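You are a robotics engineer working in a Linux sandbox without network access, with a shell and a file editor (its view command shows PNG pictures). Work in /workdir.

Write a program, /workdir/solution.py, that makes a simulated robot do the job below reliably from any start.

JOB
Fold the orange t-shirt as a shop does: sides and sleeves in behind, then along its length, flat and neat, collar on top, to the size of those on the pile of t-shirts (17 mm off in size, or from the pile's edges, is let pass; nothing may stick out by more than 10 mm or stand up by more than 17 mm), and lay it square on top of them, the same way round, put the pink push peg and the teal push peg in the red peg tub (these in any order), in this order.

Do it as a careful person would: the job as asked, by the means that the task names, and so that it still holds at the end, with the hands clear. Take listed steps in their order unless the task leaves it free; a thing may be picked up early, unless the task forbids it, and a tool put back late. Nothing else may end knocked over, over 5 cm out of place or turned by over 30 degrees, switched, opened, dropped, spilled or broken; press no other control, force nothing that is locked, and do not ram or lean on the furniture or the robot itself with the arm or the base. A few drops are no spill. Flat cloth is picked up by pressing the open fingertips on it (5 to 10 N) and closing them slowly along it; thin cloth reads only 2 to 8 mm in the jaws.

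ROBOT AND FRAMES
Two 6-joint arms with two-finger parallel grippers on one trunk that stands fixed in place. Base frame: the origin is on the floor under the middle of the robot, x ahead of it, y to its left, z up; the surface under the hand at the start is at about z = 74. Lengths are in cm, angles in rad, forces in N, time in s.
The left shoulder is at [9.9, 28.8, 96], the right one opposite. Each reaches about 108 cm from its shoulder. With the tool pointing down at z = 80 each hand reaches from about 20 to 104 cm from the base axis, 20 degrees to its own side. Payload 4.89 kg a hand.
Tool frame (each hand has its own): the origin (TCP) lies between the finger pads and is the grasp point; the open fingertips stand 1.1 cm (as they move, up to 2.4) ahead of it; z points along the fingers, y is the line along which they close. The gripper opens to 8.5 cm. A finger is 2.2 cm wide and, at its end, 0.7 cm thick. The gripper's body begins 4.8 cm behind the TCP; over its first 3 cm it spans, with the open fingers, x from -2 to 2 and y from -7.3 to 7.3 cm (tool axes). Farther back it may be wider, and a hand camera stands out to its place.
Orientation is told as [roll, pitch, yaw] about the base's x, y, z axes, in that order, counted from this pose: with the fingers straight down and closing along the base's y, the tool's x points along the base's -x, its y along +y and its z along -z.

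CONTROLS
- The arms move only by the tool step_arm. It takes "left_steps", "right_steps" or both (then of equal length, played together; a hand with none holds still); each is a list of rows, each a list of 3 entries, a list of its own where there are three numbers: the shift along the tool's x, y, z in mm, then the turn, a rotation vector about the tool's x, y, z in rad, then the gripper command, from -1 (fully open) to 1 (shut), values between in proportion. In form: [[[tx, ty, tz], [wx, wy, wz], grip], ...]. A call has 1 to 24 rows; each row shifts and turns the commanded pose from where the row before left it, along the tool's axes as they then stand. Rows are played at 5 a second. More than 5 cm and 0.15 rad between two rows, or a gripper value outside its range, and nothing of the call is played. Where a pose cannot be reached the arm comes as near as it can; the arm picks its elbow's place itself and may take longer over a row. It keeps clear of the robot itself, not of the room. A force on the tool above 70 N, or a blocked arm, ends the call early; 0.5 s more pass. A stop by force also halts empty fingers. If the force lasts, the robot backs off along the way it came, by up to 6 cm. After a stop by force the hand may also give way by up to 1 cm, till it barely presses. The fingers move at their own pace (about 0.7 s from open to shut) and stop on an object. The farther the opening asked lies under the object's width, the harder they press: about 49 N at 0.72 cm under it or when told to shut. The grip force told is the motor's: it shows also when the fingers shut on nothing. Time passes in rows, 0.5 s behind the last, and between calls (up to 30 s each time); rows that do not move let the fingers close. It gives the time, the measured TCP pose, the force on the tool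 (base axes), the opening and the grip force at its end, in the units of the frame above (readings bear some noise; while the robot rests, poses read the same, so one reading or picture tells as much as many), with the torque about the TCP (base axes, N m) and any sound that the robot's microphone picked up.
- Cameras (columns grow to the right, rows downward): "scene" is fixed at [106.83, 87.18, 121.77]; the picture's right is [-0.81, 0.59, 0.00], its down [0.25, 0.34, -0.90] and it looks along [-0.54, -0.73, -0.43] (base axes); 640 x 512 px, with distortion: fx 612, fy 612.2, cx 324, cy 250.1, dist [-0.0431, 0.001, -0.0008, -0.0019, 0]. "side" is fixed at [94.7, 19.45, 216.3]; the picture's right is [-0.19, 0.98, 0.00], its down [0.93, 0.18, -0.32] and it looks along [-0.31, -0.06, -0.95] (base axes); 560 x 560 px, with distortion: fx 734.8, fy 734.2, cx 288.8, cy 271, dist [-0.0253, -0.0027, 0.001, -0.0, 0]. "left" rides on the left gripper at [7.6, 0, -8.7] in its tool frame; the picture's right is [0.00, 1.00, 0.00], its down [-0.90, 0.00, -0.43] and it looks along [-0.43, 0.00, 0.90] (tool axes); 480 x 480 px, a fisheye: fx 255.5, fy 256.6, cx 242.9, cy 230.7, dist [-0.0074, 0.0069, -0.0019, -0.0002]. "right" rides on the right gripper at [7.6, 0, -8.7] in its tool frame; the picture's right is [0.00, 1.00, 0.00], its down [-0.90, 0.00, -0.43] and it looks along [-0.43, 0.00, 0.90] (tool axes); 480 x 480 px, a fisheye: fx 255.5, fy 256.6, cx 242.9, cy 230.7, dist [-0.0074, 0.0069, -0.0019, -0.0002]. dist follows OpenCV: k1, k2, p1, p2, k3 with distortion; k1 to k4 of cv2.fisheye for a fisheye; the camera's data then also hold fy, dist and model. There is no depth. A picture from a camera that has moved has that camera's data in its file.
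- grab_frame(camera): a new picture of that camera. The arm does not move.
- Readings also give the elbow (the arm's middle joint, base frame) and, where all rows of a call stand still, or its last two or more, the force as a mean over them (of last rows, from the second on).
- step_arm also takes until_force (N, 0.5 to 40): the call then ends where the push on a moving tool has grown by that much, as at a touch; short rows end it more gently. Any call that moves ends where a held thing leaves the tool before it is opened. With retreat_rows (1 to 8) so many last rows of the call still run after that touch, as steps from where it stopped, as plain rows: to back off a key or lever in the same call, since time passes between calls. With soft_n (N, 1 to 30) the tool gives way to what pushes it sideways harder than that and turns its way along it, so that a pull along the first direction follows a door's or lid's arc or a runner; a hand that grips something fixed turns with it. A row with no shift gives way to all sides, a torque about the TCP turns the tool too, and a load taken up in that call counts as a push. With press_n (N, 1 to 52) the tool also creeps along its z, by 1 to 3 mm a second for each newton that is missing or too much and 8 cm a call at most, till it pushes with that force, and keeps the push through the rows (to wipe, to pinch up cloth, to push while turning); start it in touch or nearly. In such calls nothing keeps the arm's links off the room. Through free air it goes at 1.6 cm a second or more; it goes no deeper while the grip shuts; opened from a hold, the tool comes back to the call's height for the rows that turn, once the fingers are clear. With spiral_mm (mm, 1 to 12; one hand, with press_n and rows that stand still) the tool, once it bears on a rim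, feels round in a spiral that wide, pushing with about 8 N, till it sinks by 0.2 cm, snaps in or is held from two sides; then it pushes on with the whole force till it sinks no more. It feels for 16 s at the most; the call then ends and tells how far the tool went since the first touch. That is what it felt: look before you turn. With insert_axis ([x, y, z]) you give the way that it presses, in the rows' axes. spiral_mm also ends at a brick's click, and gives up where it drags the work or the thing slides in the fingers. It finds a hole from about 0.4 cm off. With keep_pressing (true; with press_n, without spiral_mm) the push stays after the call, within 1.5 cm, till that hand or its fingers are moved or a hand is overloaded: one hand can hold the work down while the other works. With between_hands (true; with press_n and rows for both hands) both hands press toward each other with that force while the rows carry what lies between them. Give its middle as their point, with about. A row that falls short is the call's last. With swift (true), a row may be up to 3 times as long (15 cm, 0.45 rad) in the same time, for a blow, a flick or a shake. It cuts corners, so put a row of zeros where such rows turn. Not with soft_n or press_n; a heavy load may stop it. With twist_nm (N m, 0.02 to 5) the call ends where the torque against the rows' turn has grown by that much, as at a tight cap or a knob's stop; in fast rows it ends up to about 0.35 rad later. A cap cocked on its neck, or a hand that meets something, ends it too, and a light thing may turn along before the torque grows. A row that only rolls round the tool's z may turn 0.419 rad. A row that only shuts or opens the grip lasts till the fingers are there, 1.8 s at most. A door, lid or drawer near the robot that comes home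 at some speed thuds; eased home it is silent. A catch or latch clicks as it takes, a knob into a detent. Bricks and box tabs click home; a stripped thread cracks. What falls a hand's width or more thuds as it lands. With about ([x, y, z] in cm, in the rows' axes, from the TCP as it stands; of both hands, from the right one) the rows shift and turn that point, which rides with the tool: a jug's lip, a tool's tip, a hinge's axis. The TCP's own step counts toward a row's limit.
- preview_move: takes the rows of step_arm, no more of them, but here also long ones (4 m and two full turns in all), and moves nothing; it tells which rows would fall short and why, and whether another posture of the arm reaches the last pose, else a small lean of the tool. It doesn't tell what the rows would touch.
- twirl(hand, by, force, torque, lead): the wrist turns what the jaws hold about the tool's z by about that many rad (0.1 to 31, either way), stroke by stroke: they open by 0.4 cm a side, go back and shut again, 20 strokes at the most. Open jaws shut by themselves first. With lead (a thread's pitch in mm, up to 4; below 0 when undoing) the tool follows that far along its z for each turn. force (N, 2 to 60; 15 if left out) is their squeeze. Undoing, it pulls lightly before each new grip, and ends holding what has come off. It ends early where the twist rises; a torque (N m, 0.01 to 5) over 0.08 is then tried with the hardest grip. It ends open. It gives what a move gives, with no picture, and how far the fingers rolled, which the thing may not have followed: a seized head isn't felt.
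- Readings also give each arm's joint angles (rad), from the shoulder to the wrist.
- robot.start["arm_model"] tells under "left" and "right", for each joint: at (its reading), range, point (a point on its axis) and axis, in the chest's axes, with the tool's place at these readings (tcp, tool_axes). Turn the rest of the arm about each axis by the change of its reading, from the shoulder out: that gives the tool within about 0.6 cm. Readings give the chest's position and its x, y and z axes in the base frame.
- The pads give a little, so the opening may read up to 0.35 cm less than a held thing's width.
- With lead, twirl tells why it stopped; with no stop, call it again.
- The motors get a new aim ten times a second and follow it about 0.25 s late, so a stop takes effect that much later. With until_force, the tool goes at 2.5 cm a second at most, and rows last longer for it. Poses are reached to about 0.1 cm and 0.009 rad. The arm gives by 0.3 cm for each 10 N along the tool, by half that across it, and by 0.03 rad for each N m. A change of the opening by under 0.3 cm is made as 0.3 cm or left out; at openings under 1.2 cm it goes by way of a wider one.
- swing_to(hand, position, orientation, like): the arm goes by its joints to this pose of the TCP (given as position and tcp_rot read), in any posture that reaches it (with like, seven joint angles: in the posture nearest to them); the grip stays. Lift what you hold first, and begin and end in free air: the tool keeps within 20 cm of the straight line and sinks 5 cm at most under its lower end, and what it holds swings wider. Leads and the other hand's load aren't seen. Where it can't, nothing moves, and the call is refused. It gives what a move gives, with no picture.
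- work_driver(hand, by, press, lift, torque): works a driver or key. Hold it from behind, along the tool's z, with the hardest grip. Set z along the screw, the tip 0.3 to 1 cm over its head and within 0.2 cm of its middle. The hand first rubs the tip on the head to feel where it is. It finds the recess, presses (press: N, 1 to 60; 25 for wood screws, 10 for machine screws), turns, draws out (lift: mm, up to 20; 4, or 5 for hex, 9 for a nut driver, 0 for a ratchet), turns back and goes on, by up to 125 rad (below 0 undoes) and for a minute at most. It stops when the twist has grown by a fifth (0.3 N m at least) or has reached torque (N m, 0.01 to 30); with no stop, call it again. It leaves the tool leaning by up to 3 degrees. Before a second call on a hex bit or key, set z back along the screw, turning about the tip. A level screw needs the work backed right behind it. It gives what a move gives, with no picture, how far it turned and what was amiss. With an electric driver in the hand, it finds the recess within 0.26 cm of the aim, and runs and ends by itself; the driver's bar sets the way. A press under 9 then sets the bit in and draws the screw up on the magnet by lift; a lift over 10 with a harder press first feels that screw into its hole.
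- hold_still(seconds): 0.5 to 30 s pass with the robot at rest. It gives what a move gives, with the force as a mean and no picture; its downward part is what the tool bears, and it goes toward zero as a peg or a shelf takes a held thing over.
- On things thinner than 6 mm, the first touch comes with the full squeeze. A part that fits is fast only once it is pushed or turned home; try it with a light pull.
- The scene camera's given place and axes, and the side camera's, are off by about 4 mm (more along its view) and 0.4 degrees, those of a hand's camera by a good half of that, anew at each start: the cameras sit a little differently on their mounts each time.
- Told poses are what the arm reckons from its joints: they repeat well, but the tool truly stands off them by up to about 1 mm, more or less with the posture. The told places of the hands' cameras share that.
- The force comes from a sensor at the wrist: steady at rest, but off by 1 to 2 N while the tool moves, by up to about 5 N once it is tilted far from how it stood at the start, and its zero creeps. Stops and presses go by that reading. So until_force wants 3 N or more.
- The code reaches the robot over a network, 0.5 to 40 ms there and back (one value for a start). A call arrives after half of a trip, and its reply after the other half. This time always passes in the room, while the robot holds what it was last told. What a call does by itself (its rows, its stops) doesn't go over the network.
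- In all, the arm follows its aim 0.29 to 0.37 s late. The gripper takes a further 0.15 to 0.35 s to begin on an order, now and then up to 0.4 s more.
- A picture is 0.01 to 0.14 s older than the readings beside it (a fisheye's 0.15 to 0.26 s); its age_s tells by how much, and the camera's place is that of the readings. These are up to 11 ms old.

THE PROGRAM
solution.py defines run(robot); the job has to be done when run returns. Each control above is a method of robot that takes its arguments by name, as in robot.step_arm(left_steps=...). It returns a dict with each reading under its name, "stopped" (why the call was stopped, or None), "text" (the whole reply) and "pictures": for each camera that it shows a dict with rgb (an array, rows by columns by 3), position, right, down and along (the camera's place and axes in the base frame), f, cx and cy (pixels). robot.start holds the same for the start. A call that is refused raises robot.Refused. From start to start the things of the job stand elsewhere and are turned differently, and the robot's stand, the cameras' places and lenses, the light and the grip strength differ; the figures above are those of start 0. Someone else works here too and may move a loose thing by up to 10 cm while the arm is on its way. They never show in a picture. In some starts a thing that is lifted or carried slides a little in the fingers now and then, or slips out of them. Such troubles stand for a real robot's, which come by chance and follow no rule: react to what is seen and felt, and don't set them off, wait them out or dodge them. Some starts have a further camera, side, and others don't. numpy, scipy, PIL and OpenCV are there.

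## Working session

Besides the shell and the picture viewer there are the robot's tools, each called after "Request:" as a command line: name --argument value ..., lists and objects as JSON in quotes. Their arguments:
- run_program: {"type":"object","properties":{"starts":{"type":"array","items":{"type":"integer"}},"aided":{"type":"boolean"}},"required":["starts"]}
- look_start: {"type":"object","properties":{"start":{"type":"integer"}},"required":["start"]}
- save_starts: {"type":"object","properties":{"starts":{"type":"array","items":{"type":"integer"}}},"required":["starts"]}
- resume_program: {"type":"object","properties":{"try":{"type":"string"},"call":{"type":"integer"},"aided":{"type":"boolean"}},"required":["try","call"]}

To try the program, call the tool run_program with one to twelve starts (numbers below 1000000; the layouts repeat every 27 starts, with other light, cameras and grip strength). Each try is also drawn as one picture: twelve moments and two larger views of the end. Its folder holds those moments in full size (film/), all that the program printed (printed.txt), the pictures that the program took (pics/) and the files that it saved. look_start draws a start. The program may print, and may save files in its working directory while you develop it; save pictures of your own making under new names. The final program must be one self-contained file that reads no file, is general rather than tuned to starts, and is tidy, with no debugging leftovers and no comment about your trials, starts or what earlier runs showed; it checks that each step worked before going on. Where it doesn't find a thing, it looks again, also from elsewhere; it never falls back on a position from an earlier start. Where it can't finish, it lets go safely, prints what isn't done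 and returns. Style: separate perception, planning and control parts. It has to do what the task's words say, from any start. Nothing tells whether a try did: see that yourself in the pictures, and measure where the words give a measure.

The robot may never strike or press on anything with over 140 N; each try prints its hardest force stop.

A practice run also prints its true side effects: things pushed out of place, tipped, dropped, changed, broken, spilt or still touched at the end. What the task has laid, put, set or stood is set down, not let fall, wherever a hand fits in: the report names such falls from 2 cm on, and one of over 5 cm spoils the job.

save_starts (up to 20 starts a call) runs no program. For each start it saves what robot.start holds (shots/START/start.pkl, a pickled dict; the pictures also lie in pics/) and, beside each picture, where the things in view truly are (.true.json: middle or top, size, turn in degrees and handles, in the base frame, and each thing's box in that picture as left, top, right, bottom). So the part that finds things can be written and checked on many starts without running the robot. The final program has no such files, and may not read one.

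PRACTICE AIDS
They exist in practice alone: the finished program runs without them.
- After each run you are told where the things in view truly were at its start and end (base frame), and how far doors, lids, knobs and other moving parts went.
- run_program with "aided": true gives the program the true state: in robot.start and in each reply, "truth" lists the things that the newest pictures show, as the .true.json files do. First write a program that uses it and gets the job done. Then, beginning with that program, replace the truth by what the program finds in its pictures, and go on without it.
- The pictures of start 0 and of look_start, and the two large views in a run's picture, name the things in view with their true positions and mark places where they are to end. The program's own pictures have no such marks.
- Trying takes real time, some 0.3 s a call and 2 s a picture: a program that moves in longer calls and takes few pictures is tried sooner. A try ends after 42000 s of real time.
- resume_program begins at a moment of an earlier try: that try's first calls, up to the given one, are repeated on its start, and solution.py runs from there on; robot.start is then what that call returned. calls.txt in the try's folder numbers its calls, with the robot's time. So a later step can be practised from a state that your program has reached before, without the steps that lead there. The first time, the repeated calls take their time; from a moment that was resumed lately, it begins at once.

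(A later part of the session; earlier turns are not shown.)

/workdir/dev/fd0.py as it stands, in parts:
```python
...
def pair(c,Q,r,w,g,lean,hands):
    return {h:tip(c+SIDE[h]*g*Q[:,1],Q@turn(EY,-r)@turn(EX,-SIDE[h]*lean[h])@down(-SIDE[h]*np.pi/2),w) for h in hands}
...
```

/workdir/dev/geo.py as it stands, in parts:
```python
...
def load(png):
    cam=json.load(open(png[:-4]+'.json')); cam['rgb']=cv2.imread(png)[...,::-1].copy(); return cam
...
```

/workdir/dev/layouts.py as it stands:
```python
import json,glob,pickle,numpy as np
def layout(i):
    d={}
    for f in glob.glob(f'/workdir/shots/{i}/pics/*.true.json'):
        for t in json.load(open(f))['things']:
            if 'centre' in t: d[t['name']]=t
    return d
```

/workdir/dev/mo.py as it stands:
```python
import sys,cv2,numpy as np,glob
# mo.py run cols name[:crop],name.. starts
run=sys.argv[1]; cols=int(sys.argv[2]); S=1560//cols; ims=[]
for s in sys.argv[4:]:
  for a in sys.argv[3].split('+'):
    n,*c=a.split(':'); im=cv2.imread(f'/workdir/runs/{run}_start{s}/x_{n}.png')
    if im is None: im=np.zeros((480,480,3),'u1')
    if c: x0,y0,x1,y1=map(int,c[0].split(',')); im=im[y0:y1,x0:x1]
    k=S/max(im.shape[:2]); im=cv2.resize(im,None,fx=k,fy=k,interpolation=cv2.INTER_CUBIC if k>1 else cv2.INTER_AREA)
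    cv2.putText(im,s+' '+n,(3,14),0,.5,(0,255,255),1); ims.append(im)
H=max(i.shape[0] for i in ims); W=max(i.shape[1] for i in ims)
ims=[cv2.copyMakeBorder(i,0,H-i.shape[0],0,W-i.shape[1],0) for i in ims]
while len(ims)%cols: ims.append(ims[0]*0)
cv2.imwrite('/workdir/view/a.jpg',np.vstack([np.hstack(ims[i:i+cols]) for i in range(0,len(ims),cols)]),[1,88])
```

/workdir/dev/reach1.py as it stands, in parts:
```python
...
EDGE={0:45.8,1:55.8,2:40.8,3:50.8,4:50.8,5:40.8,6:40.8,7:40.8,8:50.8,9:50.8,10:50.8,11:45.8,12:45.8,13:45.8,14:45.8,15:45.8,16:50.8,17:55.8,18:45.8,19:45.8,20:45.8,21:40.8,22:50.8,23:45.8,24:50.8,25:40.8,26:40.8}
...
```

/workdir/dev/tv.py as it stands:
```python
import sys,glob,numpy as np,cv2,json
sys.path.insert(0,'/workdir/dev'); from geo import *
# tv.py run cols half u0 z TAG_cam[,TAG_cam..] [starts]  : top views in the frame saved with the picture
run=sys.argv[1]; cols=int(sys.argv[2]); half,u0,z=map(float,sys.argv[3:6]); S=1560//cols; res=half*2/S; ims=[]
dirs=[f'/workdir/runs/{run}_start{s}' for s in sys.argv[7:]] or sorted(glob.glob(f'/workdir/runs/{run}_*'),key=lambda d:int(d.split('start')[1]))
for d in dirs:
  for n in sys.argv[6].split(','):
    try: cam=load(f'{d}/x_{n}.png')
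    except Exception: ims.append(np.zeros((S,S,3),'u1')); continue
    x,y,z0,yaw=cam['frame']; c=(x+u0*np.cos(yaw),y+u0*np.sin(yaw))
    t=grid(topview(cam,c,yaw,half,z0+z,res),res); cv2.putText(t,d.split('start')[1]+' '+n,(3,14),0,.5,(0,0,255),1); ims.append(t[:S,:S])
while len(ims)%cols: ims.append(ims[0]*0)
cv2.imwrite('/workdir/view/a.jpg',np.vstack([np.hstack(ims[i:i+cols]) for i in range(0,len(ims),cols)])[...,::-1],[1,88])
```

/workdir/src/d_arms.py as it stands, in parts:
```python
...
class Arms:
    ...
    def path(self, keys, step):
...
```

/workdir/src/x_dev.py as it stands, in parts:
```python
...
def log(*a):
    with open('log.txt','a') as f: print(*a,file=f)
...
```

View /workdir/view/a.jpg

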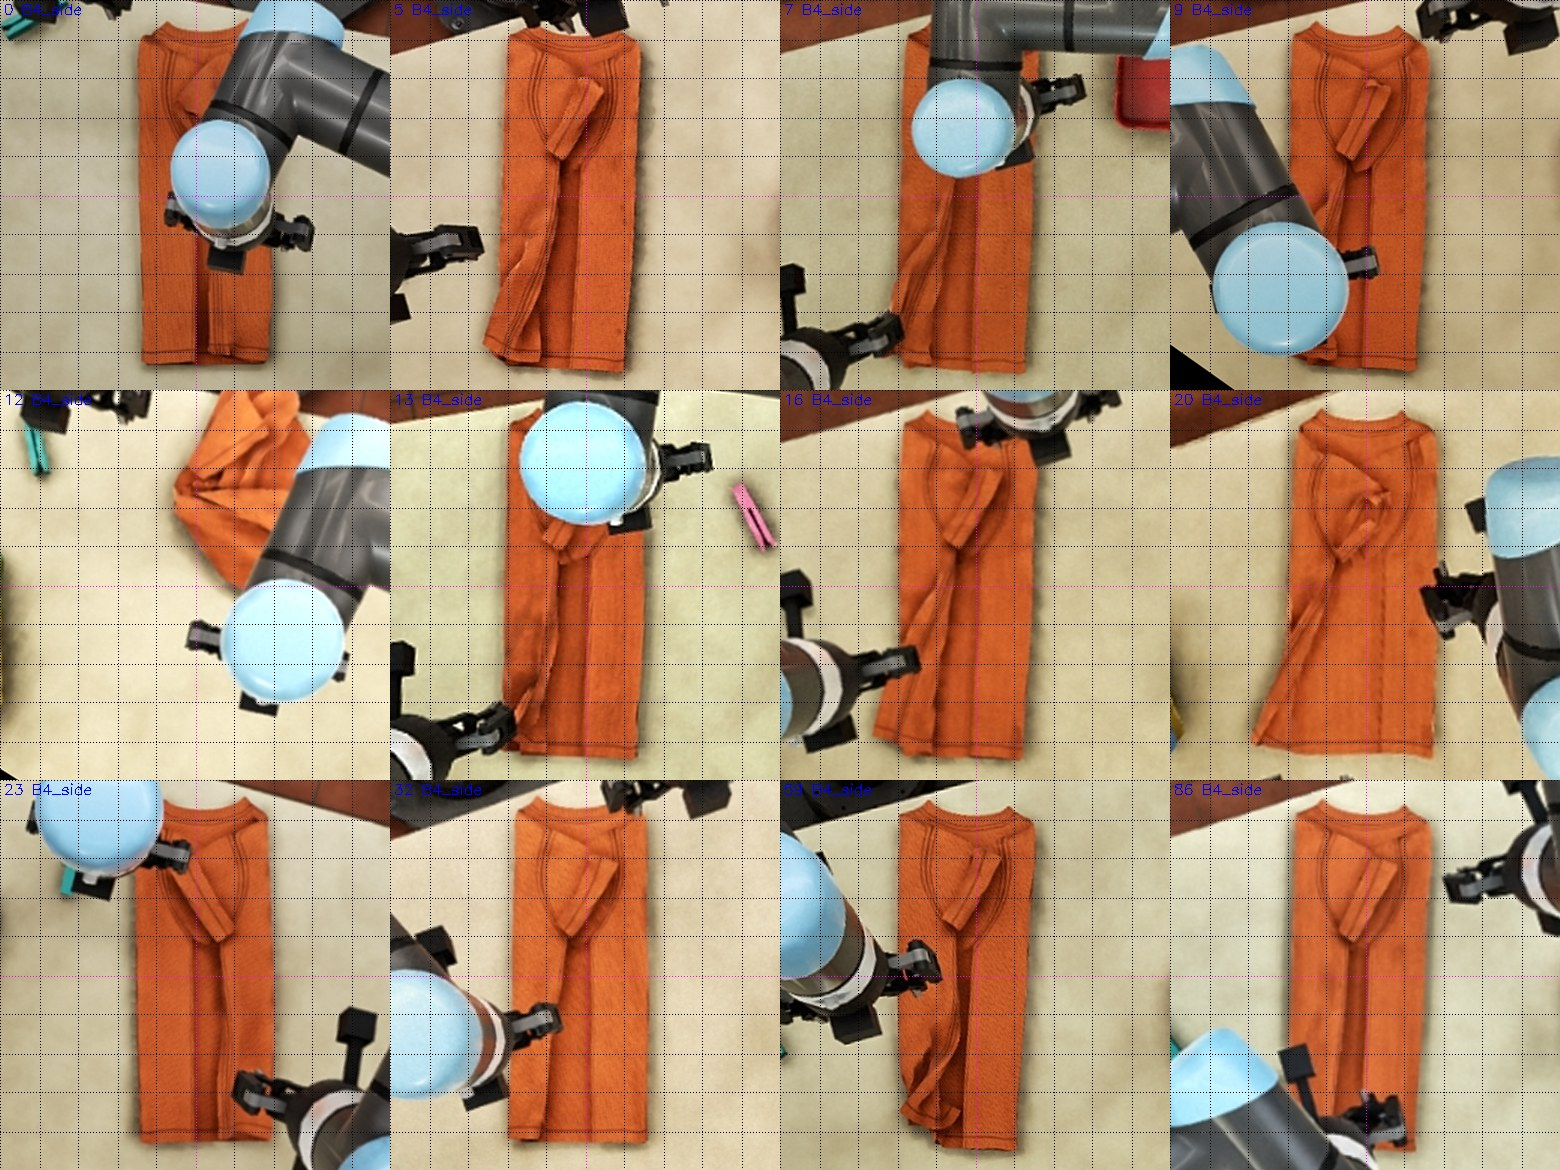

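```bash
cd /workdir; mkdir -p dev/old; cp src/*.py dev/old/; cat > src/a_base.py <<'E'
"""Folds a t-shirt, lays it on the pile and puts two pegs in their tub.

The shirt is lifted by one fold line and laid on its face with the collar just over the table's edge,
the other side is turned in and the hem is laid on the collar. Both hands then take all layers at
the table's edge and lay the packet front up on the pile, which is slid into their reach and back
if need be. Lengths are in cm, angles in rad.
"""
from collections import namedtuple
from itertools import product

import cv2
import numpy as np
from scipy.optimize import least_squares
from scipy.spatial import cKDTree
from scipy.spatial.transform import Rotation
from scipy.stats import theilslopes

HANDS = ("left", "right")
SIDE = {"left": 1, "right": -1}
OTHER = {"left": "right", "right": "left"}
UP = np.array([0.0, 0.0, 1.0])
UPRIGHT = np.zeros(3)
TABLE = 74.0
TIP = 2.4            # shut fingertips ahead of the TCP
WIDE = 8.5           # full opening

# The shirt's outline: u from the hem to the collar, v from its middle line.
HALF_SHIRT = np.array([(0, 16.65), (26, 16.6), (24.8, 20.4), (34.7, 25.3), (42.6, 9.5), (45, 5.5), (43.3, 0)])
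SHIRT = np.vstack([HALF_SHIRT, HALF_SHIRT[-2::-1] * (1, -1)])
FOLD = 9.4           # side folds, from the middle line

# low and high are the heights between which a thing's colour shows, top is its whole height.
Kind = namedtuple("Kind", "colour length width low high top")
KINDS = {"pile": Kind("blue", 22.9, 18.9, 5.0, 5.6, 6.2), "tub": Kind("red", 14.0, 13.0, 0.5, 4.9, 5.0),
         "pink peg": Kind("pink", 9.0, 2.0, 0.1, 1.6, 1.7), "teal peg": Kind("teal", 9.0, 2.0, 0.1, 1.6, 1.7)}
PEGS = ("pink peg", "teal peg")


class Trouble(Exception):
    """A step cannot be done, or did not work."""


# ================================================================ geometry

def heading(yaw):
    return np.array([np.cos(yaw), np.sin(yaw), 0.0])


def bearing(vector):
    return float(np.arctan2(vector[1], vector[0]))


def wrap(angle, period=2 * np.pi):
    return (angle + period / 2) % period - period / 2


def turned(axis, angle):
    return Rotation.from_rotvec(angle * axis).as_matrix()


class Frame:
    """A level frame: u runs along its yaw, v to the left of that."""

    def __init__(self, origin, yaw, z=TABLE):
        self.o = np.array([origin[0], origin[1], z], float)
        self.yaw = float(yaw)
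        self.u = heading(yaw)
        self.v = heading(yaw + np.pi / 2)

    def at(self, u, v=0.0, z=0.0):
        return self.o + u * self.u + v * self.v + z * UP

    def moved(self, u, v=0.0, turn=0.0):
        return Frame(self.at(u, v), self.yaw + turn, self.o[2])

    def world(self, points):
        points = np.asarray(points, float)
        return self.o[:2] + points[..., :1] * self.u[:2] + points[..., 1:2] * self.v[:2]

    def local(self, points):
        return (np.asarray(points, float)[..., :2] - self.o[:2]) @ np.array([self.u[:2], self.v[:2]]).T


class Box(namedtuple("Box", "frame length width top")):
    """An upright box on the table, with its frame in the middle."""

    def outline(self):
        return self.frame.world(np.array([(1, 1), (-1, 1), (-1, -1), (1, -1)]) * (self.length / 2, self.width / 2))

    def distance(self, points):
        beside = np.maximum(abs(self.frame.local(points)) - (self.length / 2, self.width / 2), 0)
        above = np.maximum(points[:, 2] - TABLE - self.top, 0) if points.shape[1] > 2 else 0
        return np.hypot(np.linalg.norm(beside, axis=1), above)


def along_outline(outline, spacing=1.0):
    return np.vstack([np.linspace(a, b, int(np.linalg.norm(b - a) / spacing) + 1, endpoint=False)
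                      for a, b in zip(outline, np.roll(outline, -1, 0))])


def hull(points):
    return cv2.convexHull(np.asarray(points, np.float32))[:, 0]


def room(outline, boxes):
    """Least distance between a polygon and some boxes; zero where they overlap."""
    border, polygon = along_outline(outline), np.asarray(outline, np.float32)
    return min((0.0 if cv2.pointPolygonTest(polygon, box.frame.o[:2].tolist(), False) > 0 else box.distance(border).min()
                for box in boxes), default=np.inf)


def half_folded(side):
    """Outline of the shirt with only this side still open."""
    return np.vstack([HALF_SHIRT, [(45, -5.5), (42.6, -FOLD), (0, -FOLD)]]) * (1, side)
E
cat > src/b_see.py <<'E'


# ================================================================ perception

# Hue from and to (degrees), least saturation and least brightness, with the table's colour taken as white.
COLOURS = {"orange": (9, 34, 0.36, 0.4), "red": (-13, 9, 0.45, 0.2), "pink": (-75, -14, 0.14, 0.4),
           "teal": (160, 205, 0.35, 0.25), "blue": (207, 250, 0.4, 0.25)}


def pixel_rays(camera):
    """The direction in which each pixel of a fisheye looks, in the base frame."""
    rows, columns = np.indices(camera["rgb"].shape[:2])
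    x, y = (columns - camera["cx"]) / camera["f"], (rows - camera["cy"]) / camera["fy"]
    radius = angle = np.maximum(np.hypot(x, y), 1e-9)
    for _ in range(3):
        angle = radius / np.polyval([*camera["dist"][::-1], 1], angle ** 2)
    local = np.dstack([x * np.sin(angle) / radius, y * np.sin(angle) / radius, np.cos(angle)])
    return local @ np.array([camera["right"], camera["down"], camera["along"]])


def grown(mask, pixels):
    return cv2.dilate(mask.astype(np.uint8), np.ones((2 * pixels + 1, 2 * pixels + 1), np.uint8)) > 0


class Picture:
    """A picture of a hand's camera, sorted by colour."""

    def __init__(self, camera):
        self.place = np.array(camera["position"], float)
        rays = pixel_rays(camera)
        self.slopes = rays[..., :2] / np.maximum(-rays[..., 2:], 1e-3)
        self.x, self.y = np.moveaxis(self.ground(Ellipsis, 0), -1, 0)
        self.near = (30 < self.x) & (self.x < 115) & (abs(self.y) < 74)
        rgb = cv2.GaussianBlur(np.asarray(camera["rgb"], np.float32), (0, 0), 0.6)
        pale = self.near & (rgb.min(2) > 0.55 * rgb.max(2)) & (rgb.min(2) > 70)
        white = np.median(rgb[pale], 0) if pale.any() else np.float32([255, 255, 255])
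        hue, self.saturation, self.value = cv2.split(cv2.cvtColor(rgb / white, cv2.COLOR_RGB2HSV))
        self.hue = (hue + 90) % 360 - 90
        self.table = (self.saturation < 0.3) & (self.value > 0.45)
        self.dark = self.value < 0.3

    def ground(self, pixels, height):
        """Where the rays of these pixels meet the level that lies this high over the table."""
        return self.place[:2] + self.slopes[pixels] * (self.place[2] - TABLE - height)

    def mask(self, colour):
        first, last, saturation, value = COLOURS[colour]
        return self.near & (first < self.hue) & (self.hue <= last) & (self.saturation > saturation) & (self.value > value)

    def blobs(self, mask, least=40):
        """The border pixels (rows, columns) of each patch of a mask, the largest first."""
        borders = cv2.findContours(mask.astype(np.uint8), cv2.RETR_EXTERNAL, cv2.CHAIN_APPROX_NONE)[0]
        borders = sorted((border for border in borders if cv2.contourArea(border) > least), key=cv2.contourArea, reverse=True)
        return [(border[:, 0, 1], border[:, 0, 0]) for border in borders]


def table_edge(pictures):
    """Points of the table's near edge, as a frame on it that points across the table."""
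    points = []
    for picture in pictures:
        beyond = grown(~picture.table & ~grown(picture.table | picture.dark, 1), 3)
        for pixels in picture.blobs(picture.table & picture.near, 5000):
            points.append(picture.ground(pixels, 0)[beyond[pixels]])
    x, y = np.vstack([*points, np.empty((0, 2))]).T
    cells = np.round(y / 2)
    nearest = np.array([(2 * cell, x[cells == cell].min()) for cell in np.unique(cells)]).reshape(-1, 2)
    support = [abs(nearest[:, 1] - value) < 1.2 for value in nearest[:, 1]]
    along = nearest[max(support, key=np.sum, default=[])]
    if len(along) < 18:
        raise Trouble("the table's edge is not seen")
    slope = theilslopes(along[:, 1], along[:, 0])[0]
    return Frame((np.median(along[:, 1] - slope * along[:, 0]), 0), -np.arctan(slope))


def find_box(pictures, kind, tolerance):
    """The patch of a kind's colour whose footprint has the kind's size, as a box; None if there is none."""
    found = []
    for picture in pictures:
        mask = cv2.morphologyEx(picture.mask(kind.colour).astype(np.uint8), cv2.MORPH_CLOSE, np.ones((5, 5), np.uint8))
        for pixels in picture.blobs(mask):
            area, footprint = cv2.intersectConvexConvex(*(hull(picture.ground(pixels, z)) for z in (kind.low, kind.high)))
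            if area < 0.5 * kind.length * kind.width:
                continue
            centre, (length, width), degrees = cv2.minAreaRect(footprint)
            if width > length:
                length, width, degrees = width, length, degrees + 90
            error = max(abs(length - kind.length), abs(width - kind.width))
            if error < tolerance:
                found.append((error, Box(Frame(centre, wrap(np.radians(degrees), np.pi)), kind.length, kind.width, kind.top)))
    return min(found, key=lambda pair: pair[0])[1] if found else None


def cloth_outline(pictures, edge, height, everywhere=False):
    """Points where the shirt borders on the bare table, or with everywhere on anything but the robot."""
    points = [np.empty((0, 2))]
    for picture in pictures:
        on_table = edge.local(picture.ground(Ellipsis, 0))[..., 0] > 0.4
        beside = ~grown(picture.dark & (picture.saturation < 0.5), 2) if everywhere else grown(picture.table, 2)
        for pixels in picture.blobs(picture.mask("orange") & on_table, 600):
            points.append(picture.ground(pixels, height)[(beside & ~grown(~on_table, 2))[pixels]])
    return np.vstack(points)


def align(points, outline, guess):
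    """The frame near a guess in which the outline fits the points, and the share of it that is then met."""
    if len(points) < 100:
        return guess, 0.0
    model = along_outline(outline, 0.05)
    tree, sample = cKDTree(model), points[::max(1, len(points) // 500)]
    middle = model.mean(0)

    def frame(change):
        return guess.moved(*(middle + change[:2]), change[2] / 20).moved(*-middle)

    change = np.zeros(3)
    for scale in (3.0, 0.4):
        change = least_squares(lambda c: tree.query(frame(c).local(sample))[0], change,
                               loss="cauchy", f_scale=scale, diff_step=None, xtol=1e-3, ftol=1e-4).x
    met = cKDTree(frame(change).local(points)).query(model[::10])[0] < 0.8
    return frame(change), float(met.mean())


def find_shirt(points):
    """The frame of the shirt as it lies spread out."""
    if len(points) >= 100:
        centre = (points.min(0) + points.max(0)) / 2
        frame, met = max((align(points, SHIRT, Frame(centre, yaw).moved(-22.5)) for yaw in (-0.5, 0, 0.5)), key=lambda fit: fit[1])
        if met > 0.6:
            return frame
    raise Trouble("the shirt is not seen lying flat with its collar away")


def straight_edge(points, frame, span, offset, play=3.0):
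    """The edge that runs along a frame's u within the span, near v = offset, as a line v(u)."""
    u, v = frame.local(points).T
    near = (span[0] < u) & (u < span[1]) & (abs(v - offset) < play)
    cells = np.floor(2 * u[near])
    seen = np.unique(cells)
    if len(seen) < span[1] - span[0]:
        raise Trouble("an edge of the shirt is not where it should be")
    places, middles = (seen + 0.5) / 2, np.array([np.median(v[near][cells == cell]) for cell in seen])
    slope = theilslopes(middles, places)[0]
    return np.poly1d([slope, np.median(middles - slope * places)])


def on_line(frame, line):
    return frame.moved(0, line(0), np.arctan(line[1]))


def end_edge(points, frame):
    """The edge across the frame's origin, as a line u(v)."""
    return -straight_edge(points, frame.moved(0, 0, np.pi / 2), (-7.5, 7.5), 0)


# The open side's distance from the middle line at the hem, and a frame on the cuff whose v points out of the cloth.
HalfFolded = namedtuple("HalfFolded", "frame side hem cuff")
# A frame in the middle of one end, that end as a line u(v), and the width as a line w(u).
Strip = namedtuple("Strip", "frame end width")


def measure_half_folded(points, guess, side):
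    frame, met = align(points, half_folded(side), guess)
    if met < 0.4:
        raise Trouble("the shirt did not come down flat")
    frame = on_line(frame, straight_edge(points, frame, (2, 36), -side * FOLD)).moved(0, side * FOLD)
    frame = frame.moved(end_edge(points, frame)(0))
    hem = side * straight_edge(points, frame, (0.8, 6), side * 15, 3.5)(2.2)
    inner, outer = HALF_SHIRT[2:4] * (1, side)
    cuff = frame.moved(*(inner + outer) / 2, bearing(side * (outer - inner)))
    return HalfFolded(frame, side, hem, on_line(cuff, straight_edge(points, cuff, (-3.5, 3.5), 0)))


def measure_strip(points, guess, length):
    left, right = (straight_edge(points, guess, (2, length), side * FOLD) for side in (1, -1))
    frame = on_line(guess, (left + right) / 2)
    end = end_edge(points, frame)
    return Strip(frame.moved(end(0)), end - end(0), left - right)
E
cat > dev/see1.py <<'E'
import sys,glob,time,json; sys.path.insert(0,'/workdir/dev'); import geo
exec(open('/workdir/src/a_base.py').read()+open('/workdir/src/b_see.py').read())
from layouts import layout
from reach1 import EDGE
np.set_printoptions(precision=2,suppress=True)
N={'pile':'folded blue t-shirt','tub':'red peg tub','pink peg':'pink push peg','teal peg':'teal push peg'}
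for d in sorted(glob.glob('/workdir/runs/013_*'),key=lambda d:int(d.split('start')[1])):
    i=int(d.split('start')[1]); t0=time.time(); L=lambda tag:[geo.load(f'{d}/x_{tag}_{h}.png') for h in HANDS]
    C=L('S0'); P=[Picture(c) for c in C]; T={t['name']:t for c in C+L('S1') for t in c['truth'] if 'centre' in t}
    e=table_edge(P); out=f'{i} edge {e.o[0]-EDGE[i%27]:.2f} {np.degrees(e.yaw):.2f}'
    for n,k in KINDS.items():
        b=find_box(P,k,3)
        if b is None or N[n] not in T: out+=f' | {n} {b is not None}'; continue
        t=T[N[n]]; out+=f" | {n[:4]} {b.frame.o[:2]-t['centre'][:2]} {np.degrees(wrap(b.frame.yaw-np.radians(t['yaw']+90*(n=='pile')),np.pi)):.0f}"
    F=Frame(C[0]['frame'][:2],C[0]['frame'][3])
    for PP in (P,[Picture(c) for c in L('S1')]):
        s=find_shirt(cloth_outline(PP,e,.3)); out+=f' | shirt {F.local(s.at(22))-(22,0)} {np.degrees(s.yaw-F.yaw):.2f}'
    print(out,'%.1fs'%(time.time()-t0))
    side=int([l for l in open(d+'/log.txt') if l.startswith('plan')][0].split()[2])
    try:
        C=L('A4'); G=Frame(C[0]['frame'][:2],C[0]['frame'][3]); h=measure_half_folded(cloth_outline([Picture(c) for c in C],e,.4),G,side)
        t=[t for c in C for t in c['truth'] if t['name'][0]=='o'][0]
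        print('    half',side,G.local(h.frame.o),'%.1f'%np.degrees(h.frame.yaw-G.yaw),'hem %.1f'%h.hem,'cuff',h.frame.local(h.cuff.o),'%.0f'%np.degrees(wrap(h.cuff.yaw-h.frame.yaw)),'neck',h.frame.local(t['neck']))
        C=L('B4'); s=measure_strip(cloth_outline([Picture(c) for c in C],e,.5),h.frame,36); t=[t for c in C for t in c['truth'] if t['name'][0]=='o'][0]
        print('    strip',h.frame.local(s.frame.o),'%.1f'%np.degrees(s.frame.yaw-h.frame.yaw),'w',s.width([0,20,40]),'skew %.2f'%s.end(7),'neck',s.frame.local(t['neck']))
        C=L('C4'); p=measure_strip(cloth_outline([Picture(c) for c in C],e,1.2),s.frame.moved(21),16); t=[t for c in C for t in c['truth'] if t['name'][0]=='o'][0]
        print('    packet',s.frame.local(p.frame.o),'%.1f'%np.degrees(p.frame.yaw-s.frame.yaw),'w',p.width([0,20]),'skew %.2f'%p.end(7),'neck',p.frame.local(t['neck']))
    except (Trouble,FileNotFoundError) as x: print('    ',x)
E
python3 dev/see1.py
```

```text
0 edge 0.36 0.08 | pile [-0.13 -0.1 ] 1 | tub [-0.2  -0.44] -0 | pink [-0.04 -0.2 ] 0 | teal [0.38 0.08] -1 | shirt [ 0.03 -0.13] 0.00 | shirt [-0.11  0.3 ] -0.35 0.8s
    half -1 [0.56 0.09] -0.2 hem 15.5 cuff [ 29.81 -22.74] 147 neck [42.41  0.36]
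    strip [-0.15  0.6 ] -0.8 w [16.26 16.76 17.26] skew -0.27 neck [42.29 -0.49]
    packet [20.85 -0.78] 2.8 w [19.32 17.91] skew 0.42 neck [20.33 -0.57]
5 edge -0.10 0.17 | pile [ 0.08 -0.09] 0 | tub [-0.3   0.21] 1 | pink [-0.45  0.59] -2 | teal [ 0.16 -0.25] -0 | shirt [-0.47  0.18] -0.17 | shirt [-0.23  0.05] 0.03 0.7s
    half 1 [-0.43 -0.63] 0.8 hem 15.3 cuff [29.79 22.76] 32 neck [43.25 -0.47]
    strip [ 0.13 -0.21] 0.2 w [16.6  17.05 17.49] skew 0.15 neck [42.8   0.53]
    packet [21.82 -0.52] 1.8 w [19.45 19.22] skew -0.26 neck [19.59 -0.15]
7 edge 0.45 0.06 | pile [-0.11 -0.04] 2 | tub [0.26 0.02] -1 | pink [0.14 0.01] -2 | teal [ 0.2  -0.05] 1 | shirt [ 0.12 -0.15] -0.15 | shirt [0.01 0.06] -0.20 0.5s
    half 1 [ 0.34 -0.74] 0.3 hem 16.0 cuff [29.74 22.88] 31 neck [42.88 -0.52]
    strip [-0.08  0.61] -1.5 w [17.43 17.37 17.3 ] skew 0.37 neck [42.42  0.48]
    packet [20.62  0.62] 2.2 w [18.3  21.12] skew 0.24 neck [20.69 -1.17]
9 edge -0.09 0.45 | pile [-0.04 -0.48] 1 | tub [-0.5  -0.28] 0 | pink [-0.61 -0.13] 0 | teal [ 0.4  -0.32] 1 | shirt [-0.28 -0.29] 0.08 | shirt [-0.05  0.1 ] 0.28 0.5s
    half 1 [-0.43 -0.64] 0.2 hem 15.6 cuff [29.62 23.1 ] 33 neck [43.12 -0.12]
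    strip [0.33 0.18] -0.1 w [18.36 17.85 17.34] skew 0.19 neck [42.49  0.85]
    packet [21.46 -0.72] 0.6 w [19.37 23.28] skew -0.24 neck [19.97  0.76]
12 edge -0.00 0.00 | pile [-0.72 -0.39] 0 | tub [-0.07 -0.11] -1 | pink [-0.01  0.38] 0 | teal [-0.14 -0.4 ] -1 | shirt [-0.11 -0.5 ] -0.28 | shirt [-0.14 -0.05] 0.09 0.7s
     the shirt did not come down flat
13 edge 0.50 0.06 | pile [-0.18 -0.49] 2 | tub [0.51 0.01] 0 | pink [ 0.29 -0.24] -1 | teal [ 0.12 -0.4 ] -0 | shirt [ 0.12 -0.37] -0.31 | shirt [ 0.09 -0.07] 0.33 0.6s
    half 1 [-0.18 -1.  ] 1.1 hem 15.5 cuff [29.54 23.27] 33 neck [43.19 -0.39]
    strip [ 0.01 -0.24] 0.8 w [17.53 17.95 18.38] skew 0.31 neck [42.96 -0.04]
    packet [20.83  0.02] 0.9 w [21.04 22.56] skew 0.11 neck [21.28 -0.86]
16 edge 0.43 -0.29 | pile [-0.49 -0.01] 0 | tub [ 0.04 -0.57] 0 | pink [ 0.29 -0.39] 1 | teal [ 0.1  -0.08] 0 | shirt [ 0.18 -0.32] -0.43 | shirt [ 0.02 -0.28] 0.02 0.7s
    half 1 [-0.27 -0.8 ] 1.3 hem 15.3 cuff [29.62 23.11] 34 neck [43.11 -0.14]
    strip [0.16 0.31] -0.4 w [17.82 17.61 17.39] skew -0.25 neck [42.63  0.77]
    packet [22.07 -1.04] 1.1 w [19.8  22.14] skew -0.39 neck [19.8   0.96]
20 edge 0.17 0.05 | pile [-0.44 -0.38] 1 | tub [ 0.01 -0.27] 0 | pink [ 0.01 -0.11] 3 | teal [-0.01 -0.32] 0 | shirt [-0.06 -0.55] -0.28 | shirt [-0.07 -0.13] 0.05 0.7s
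    half 1 [-0.11 -0.81] 0.5 hem 14.4 cuff [29.52 23.32] 34 neck [42.82  0.31]
    strip [-0.07  1.8 ] -2.1 w [20.16 19.38 18.61] skew -0.26 neck [42.66  0.69]
    packet [20.42 -0.29] 3.5 w [20.45 24.37] skew 0.27 neck [21.15 -0.54]
23 edge -0.00 -0.22 | pile [-0.8  -0.09] 0 | tub [-0.09 -0.48] 0 | pink [ 0.04 -0.25] 2 | teal [-0.4  -0.05] 1 | shirt [-0.25 -0.27] -0.49 | shirt [-0.33 -0.24] -0.03 0.6s
    half -1 [0.22 0.65] -0.0 hem 16.0 cuff [ 29.67 -23.01] 145 neck [42.59 -0.34]
    strip [-0.05 -0.38] 0.1 w [17.48 17.61 17.75] skew -0.22 neck [42.35 -0.7 ]
    packet [20.56 -0.46] 1.1 w [20.54 18.21] skew -0.03 neck [20.54 -0.26]
32 edge 0.34 -0.02 | pile [-0.18  0.03] 1 | tub [-0.03 -0.07] 0 | pink [ 0.07 -0.01] 1 | teal [ 0.05 -0.07] -1 | shirt [0.13 0.06] -0.05 | shirt [-0.05  0.12] -0.17 0.7s
    half 1 [ 0.29 -0.49] 0.2 hem 15.7 cuff [29.87 22.62] 34 neck [42.91 -0.3 ]
    strip [-0.08 -0.15] -0.2 w [17.74 17.33 16.91] skew -0.05 neck [42.68  0.87]
    packet [21.45  0.05] 0.8 w [18.68 17.4 ] skew -0.04 neck [19.57  0.48]
59 edge -0.05 0.22 | pile [-0.11 -0.16] 1 | tub [-0.01  0.13] 1 | pink [-0.21  0.37] -2 | teal [0.02 0.14] -1 | shirt [-0.01 -0.1 ] 0.11 | shirt [0.06 0.  ] 0.17 0.6s
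    half 1 [-0.2  -0.99] 0.6 hem 15.1 cuff [29.73 22.89] 33 neck [43.34 -0.23]
    strip [ 0.59 -1.29] 2.5 w [15.23 16.72 18.21] skew 1.67 neck [42.46  0.16]
    packet [20.96 -0.21] 0.1 w [17.67 18.53] skew -0.76 neck [21.32  0.25]
86 edge -0.14 -0.18 | pile [-0.37 -0.15] 0 | tub [ 0.02 -0.23] 1 | pink [ 0.05 -0.07] -2 | teal [-0.12  0.15] -2 | shirt [-0.03 -0.01] -0.30 | shirt [-0.17  0.01] -0.29 0.7s
    half 1 [-0.04 -0.87] 0.3 hem 15.9 cuff [29.8  22.74] 33 neck [43.16 -0.38]
    strip [-0.06  0.27] -0.1 w [16.81 17.28 17.75] skew 0.39 neck [42.73  0.24]
    packet [21.7  -0.28] 3.1 w [17.66 20.02] skew 0.19 neck [20.13 -1.1 ]
```

```bash
cd /workdir; python3 dev/tv.py 013 4 16 32 1.2 C4_left,C4_right 0 23 32 86 5 9; cp view/a.jpg view/b.jpg; python3 dev/mo.py 013 4 C2_left+C3_left+C3_scene+T0_left 0 23 32 86
```

```text
(no output)
```

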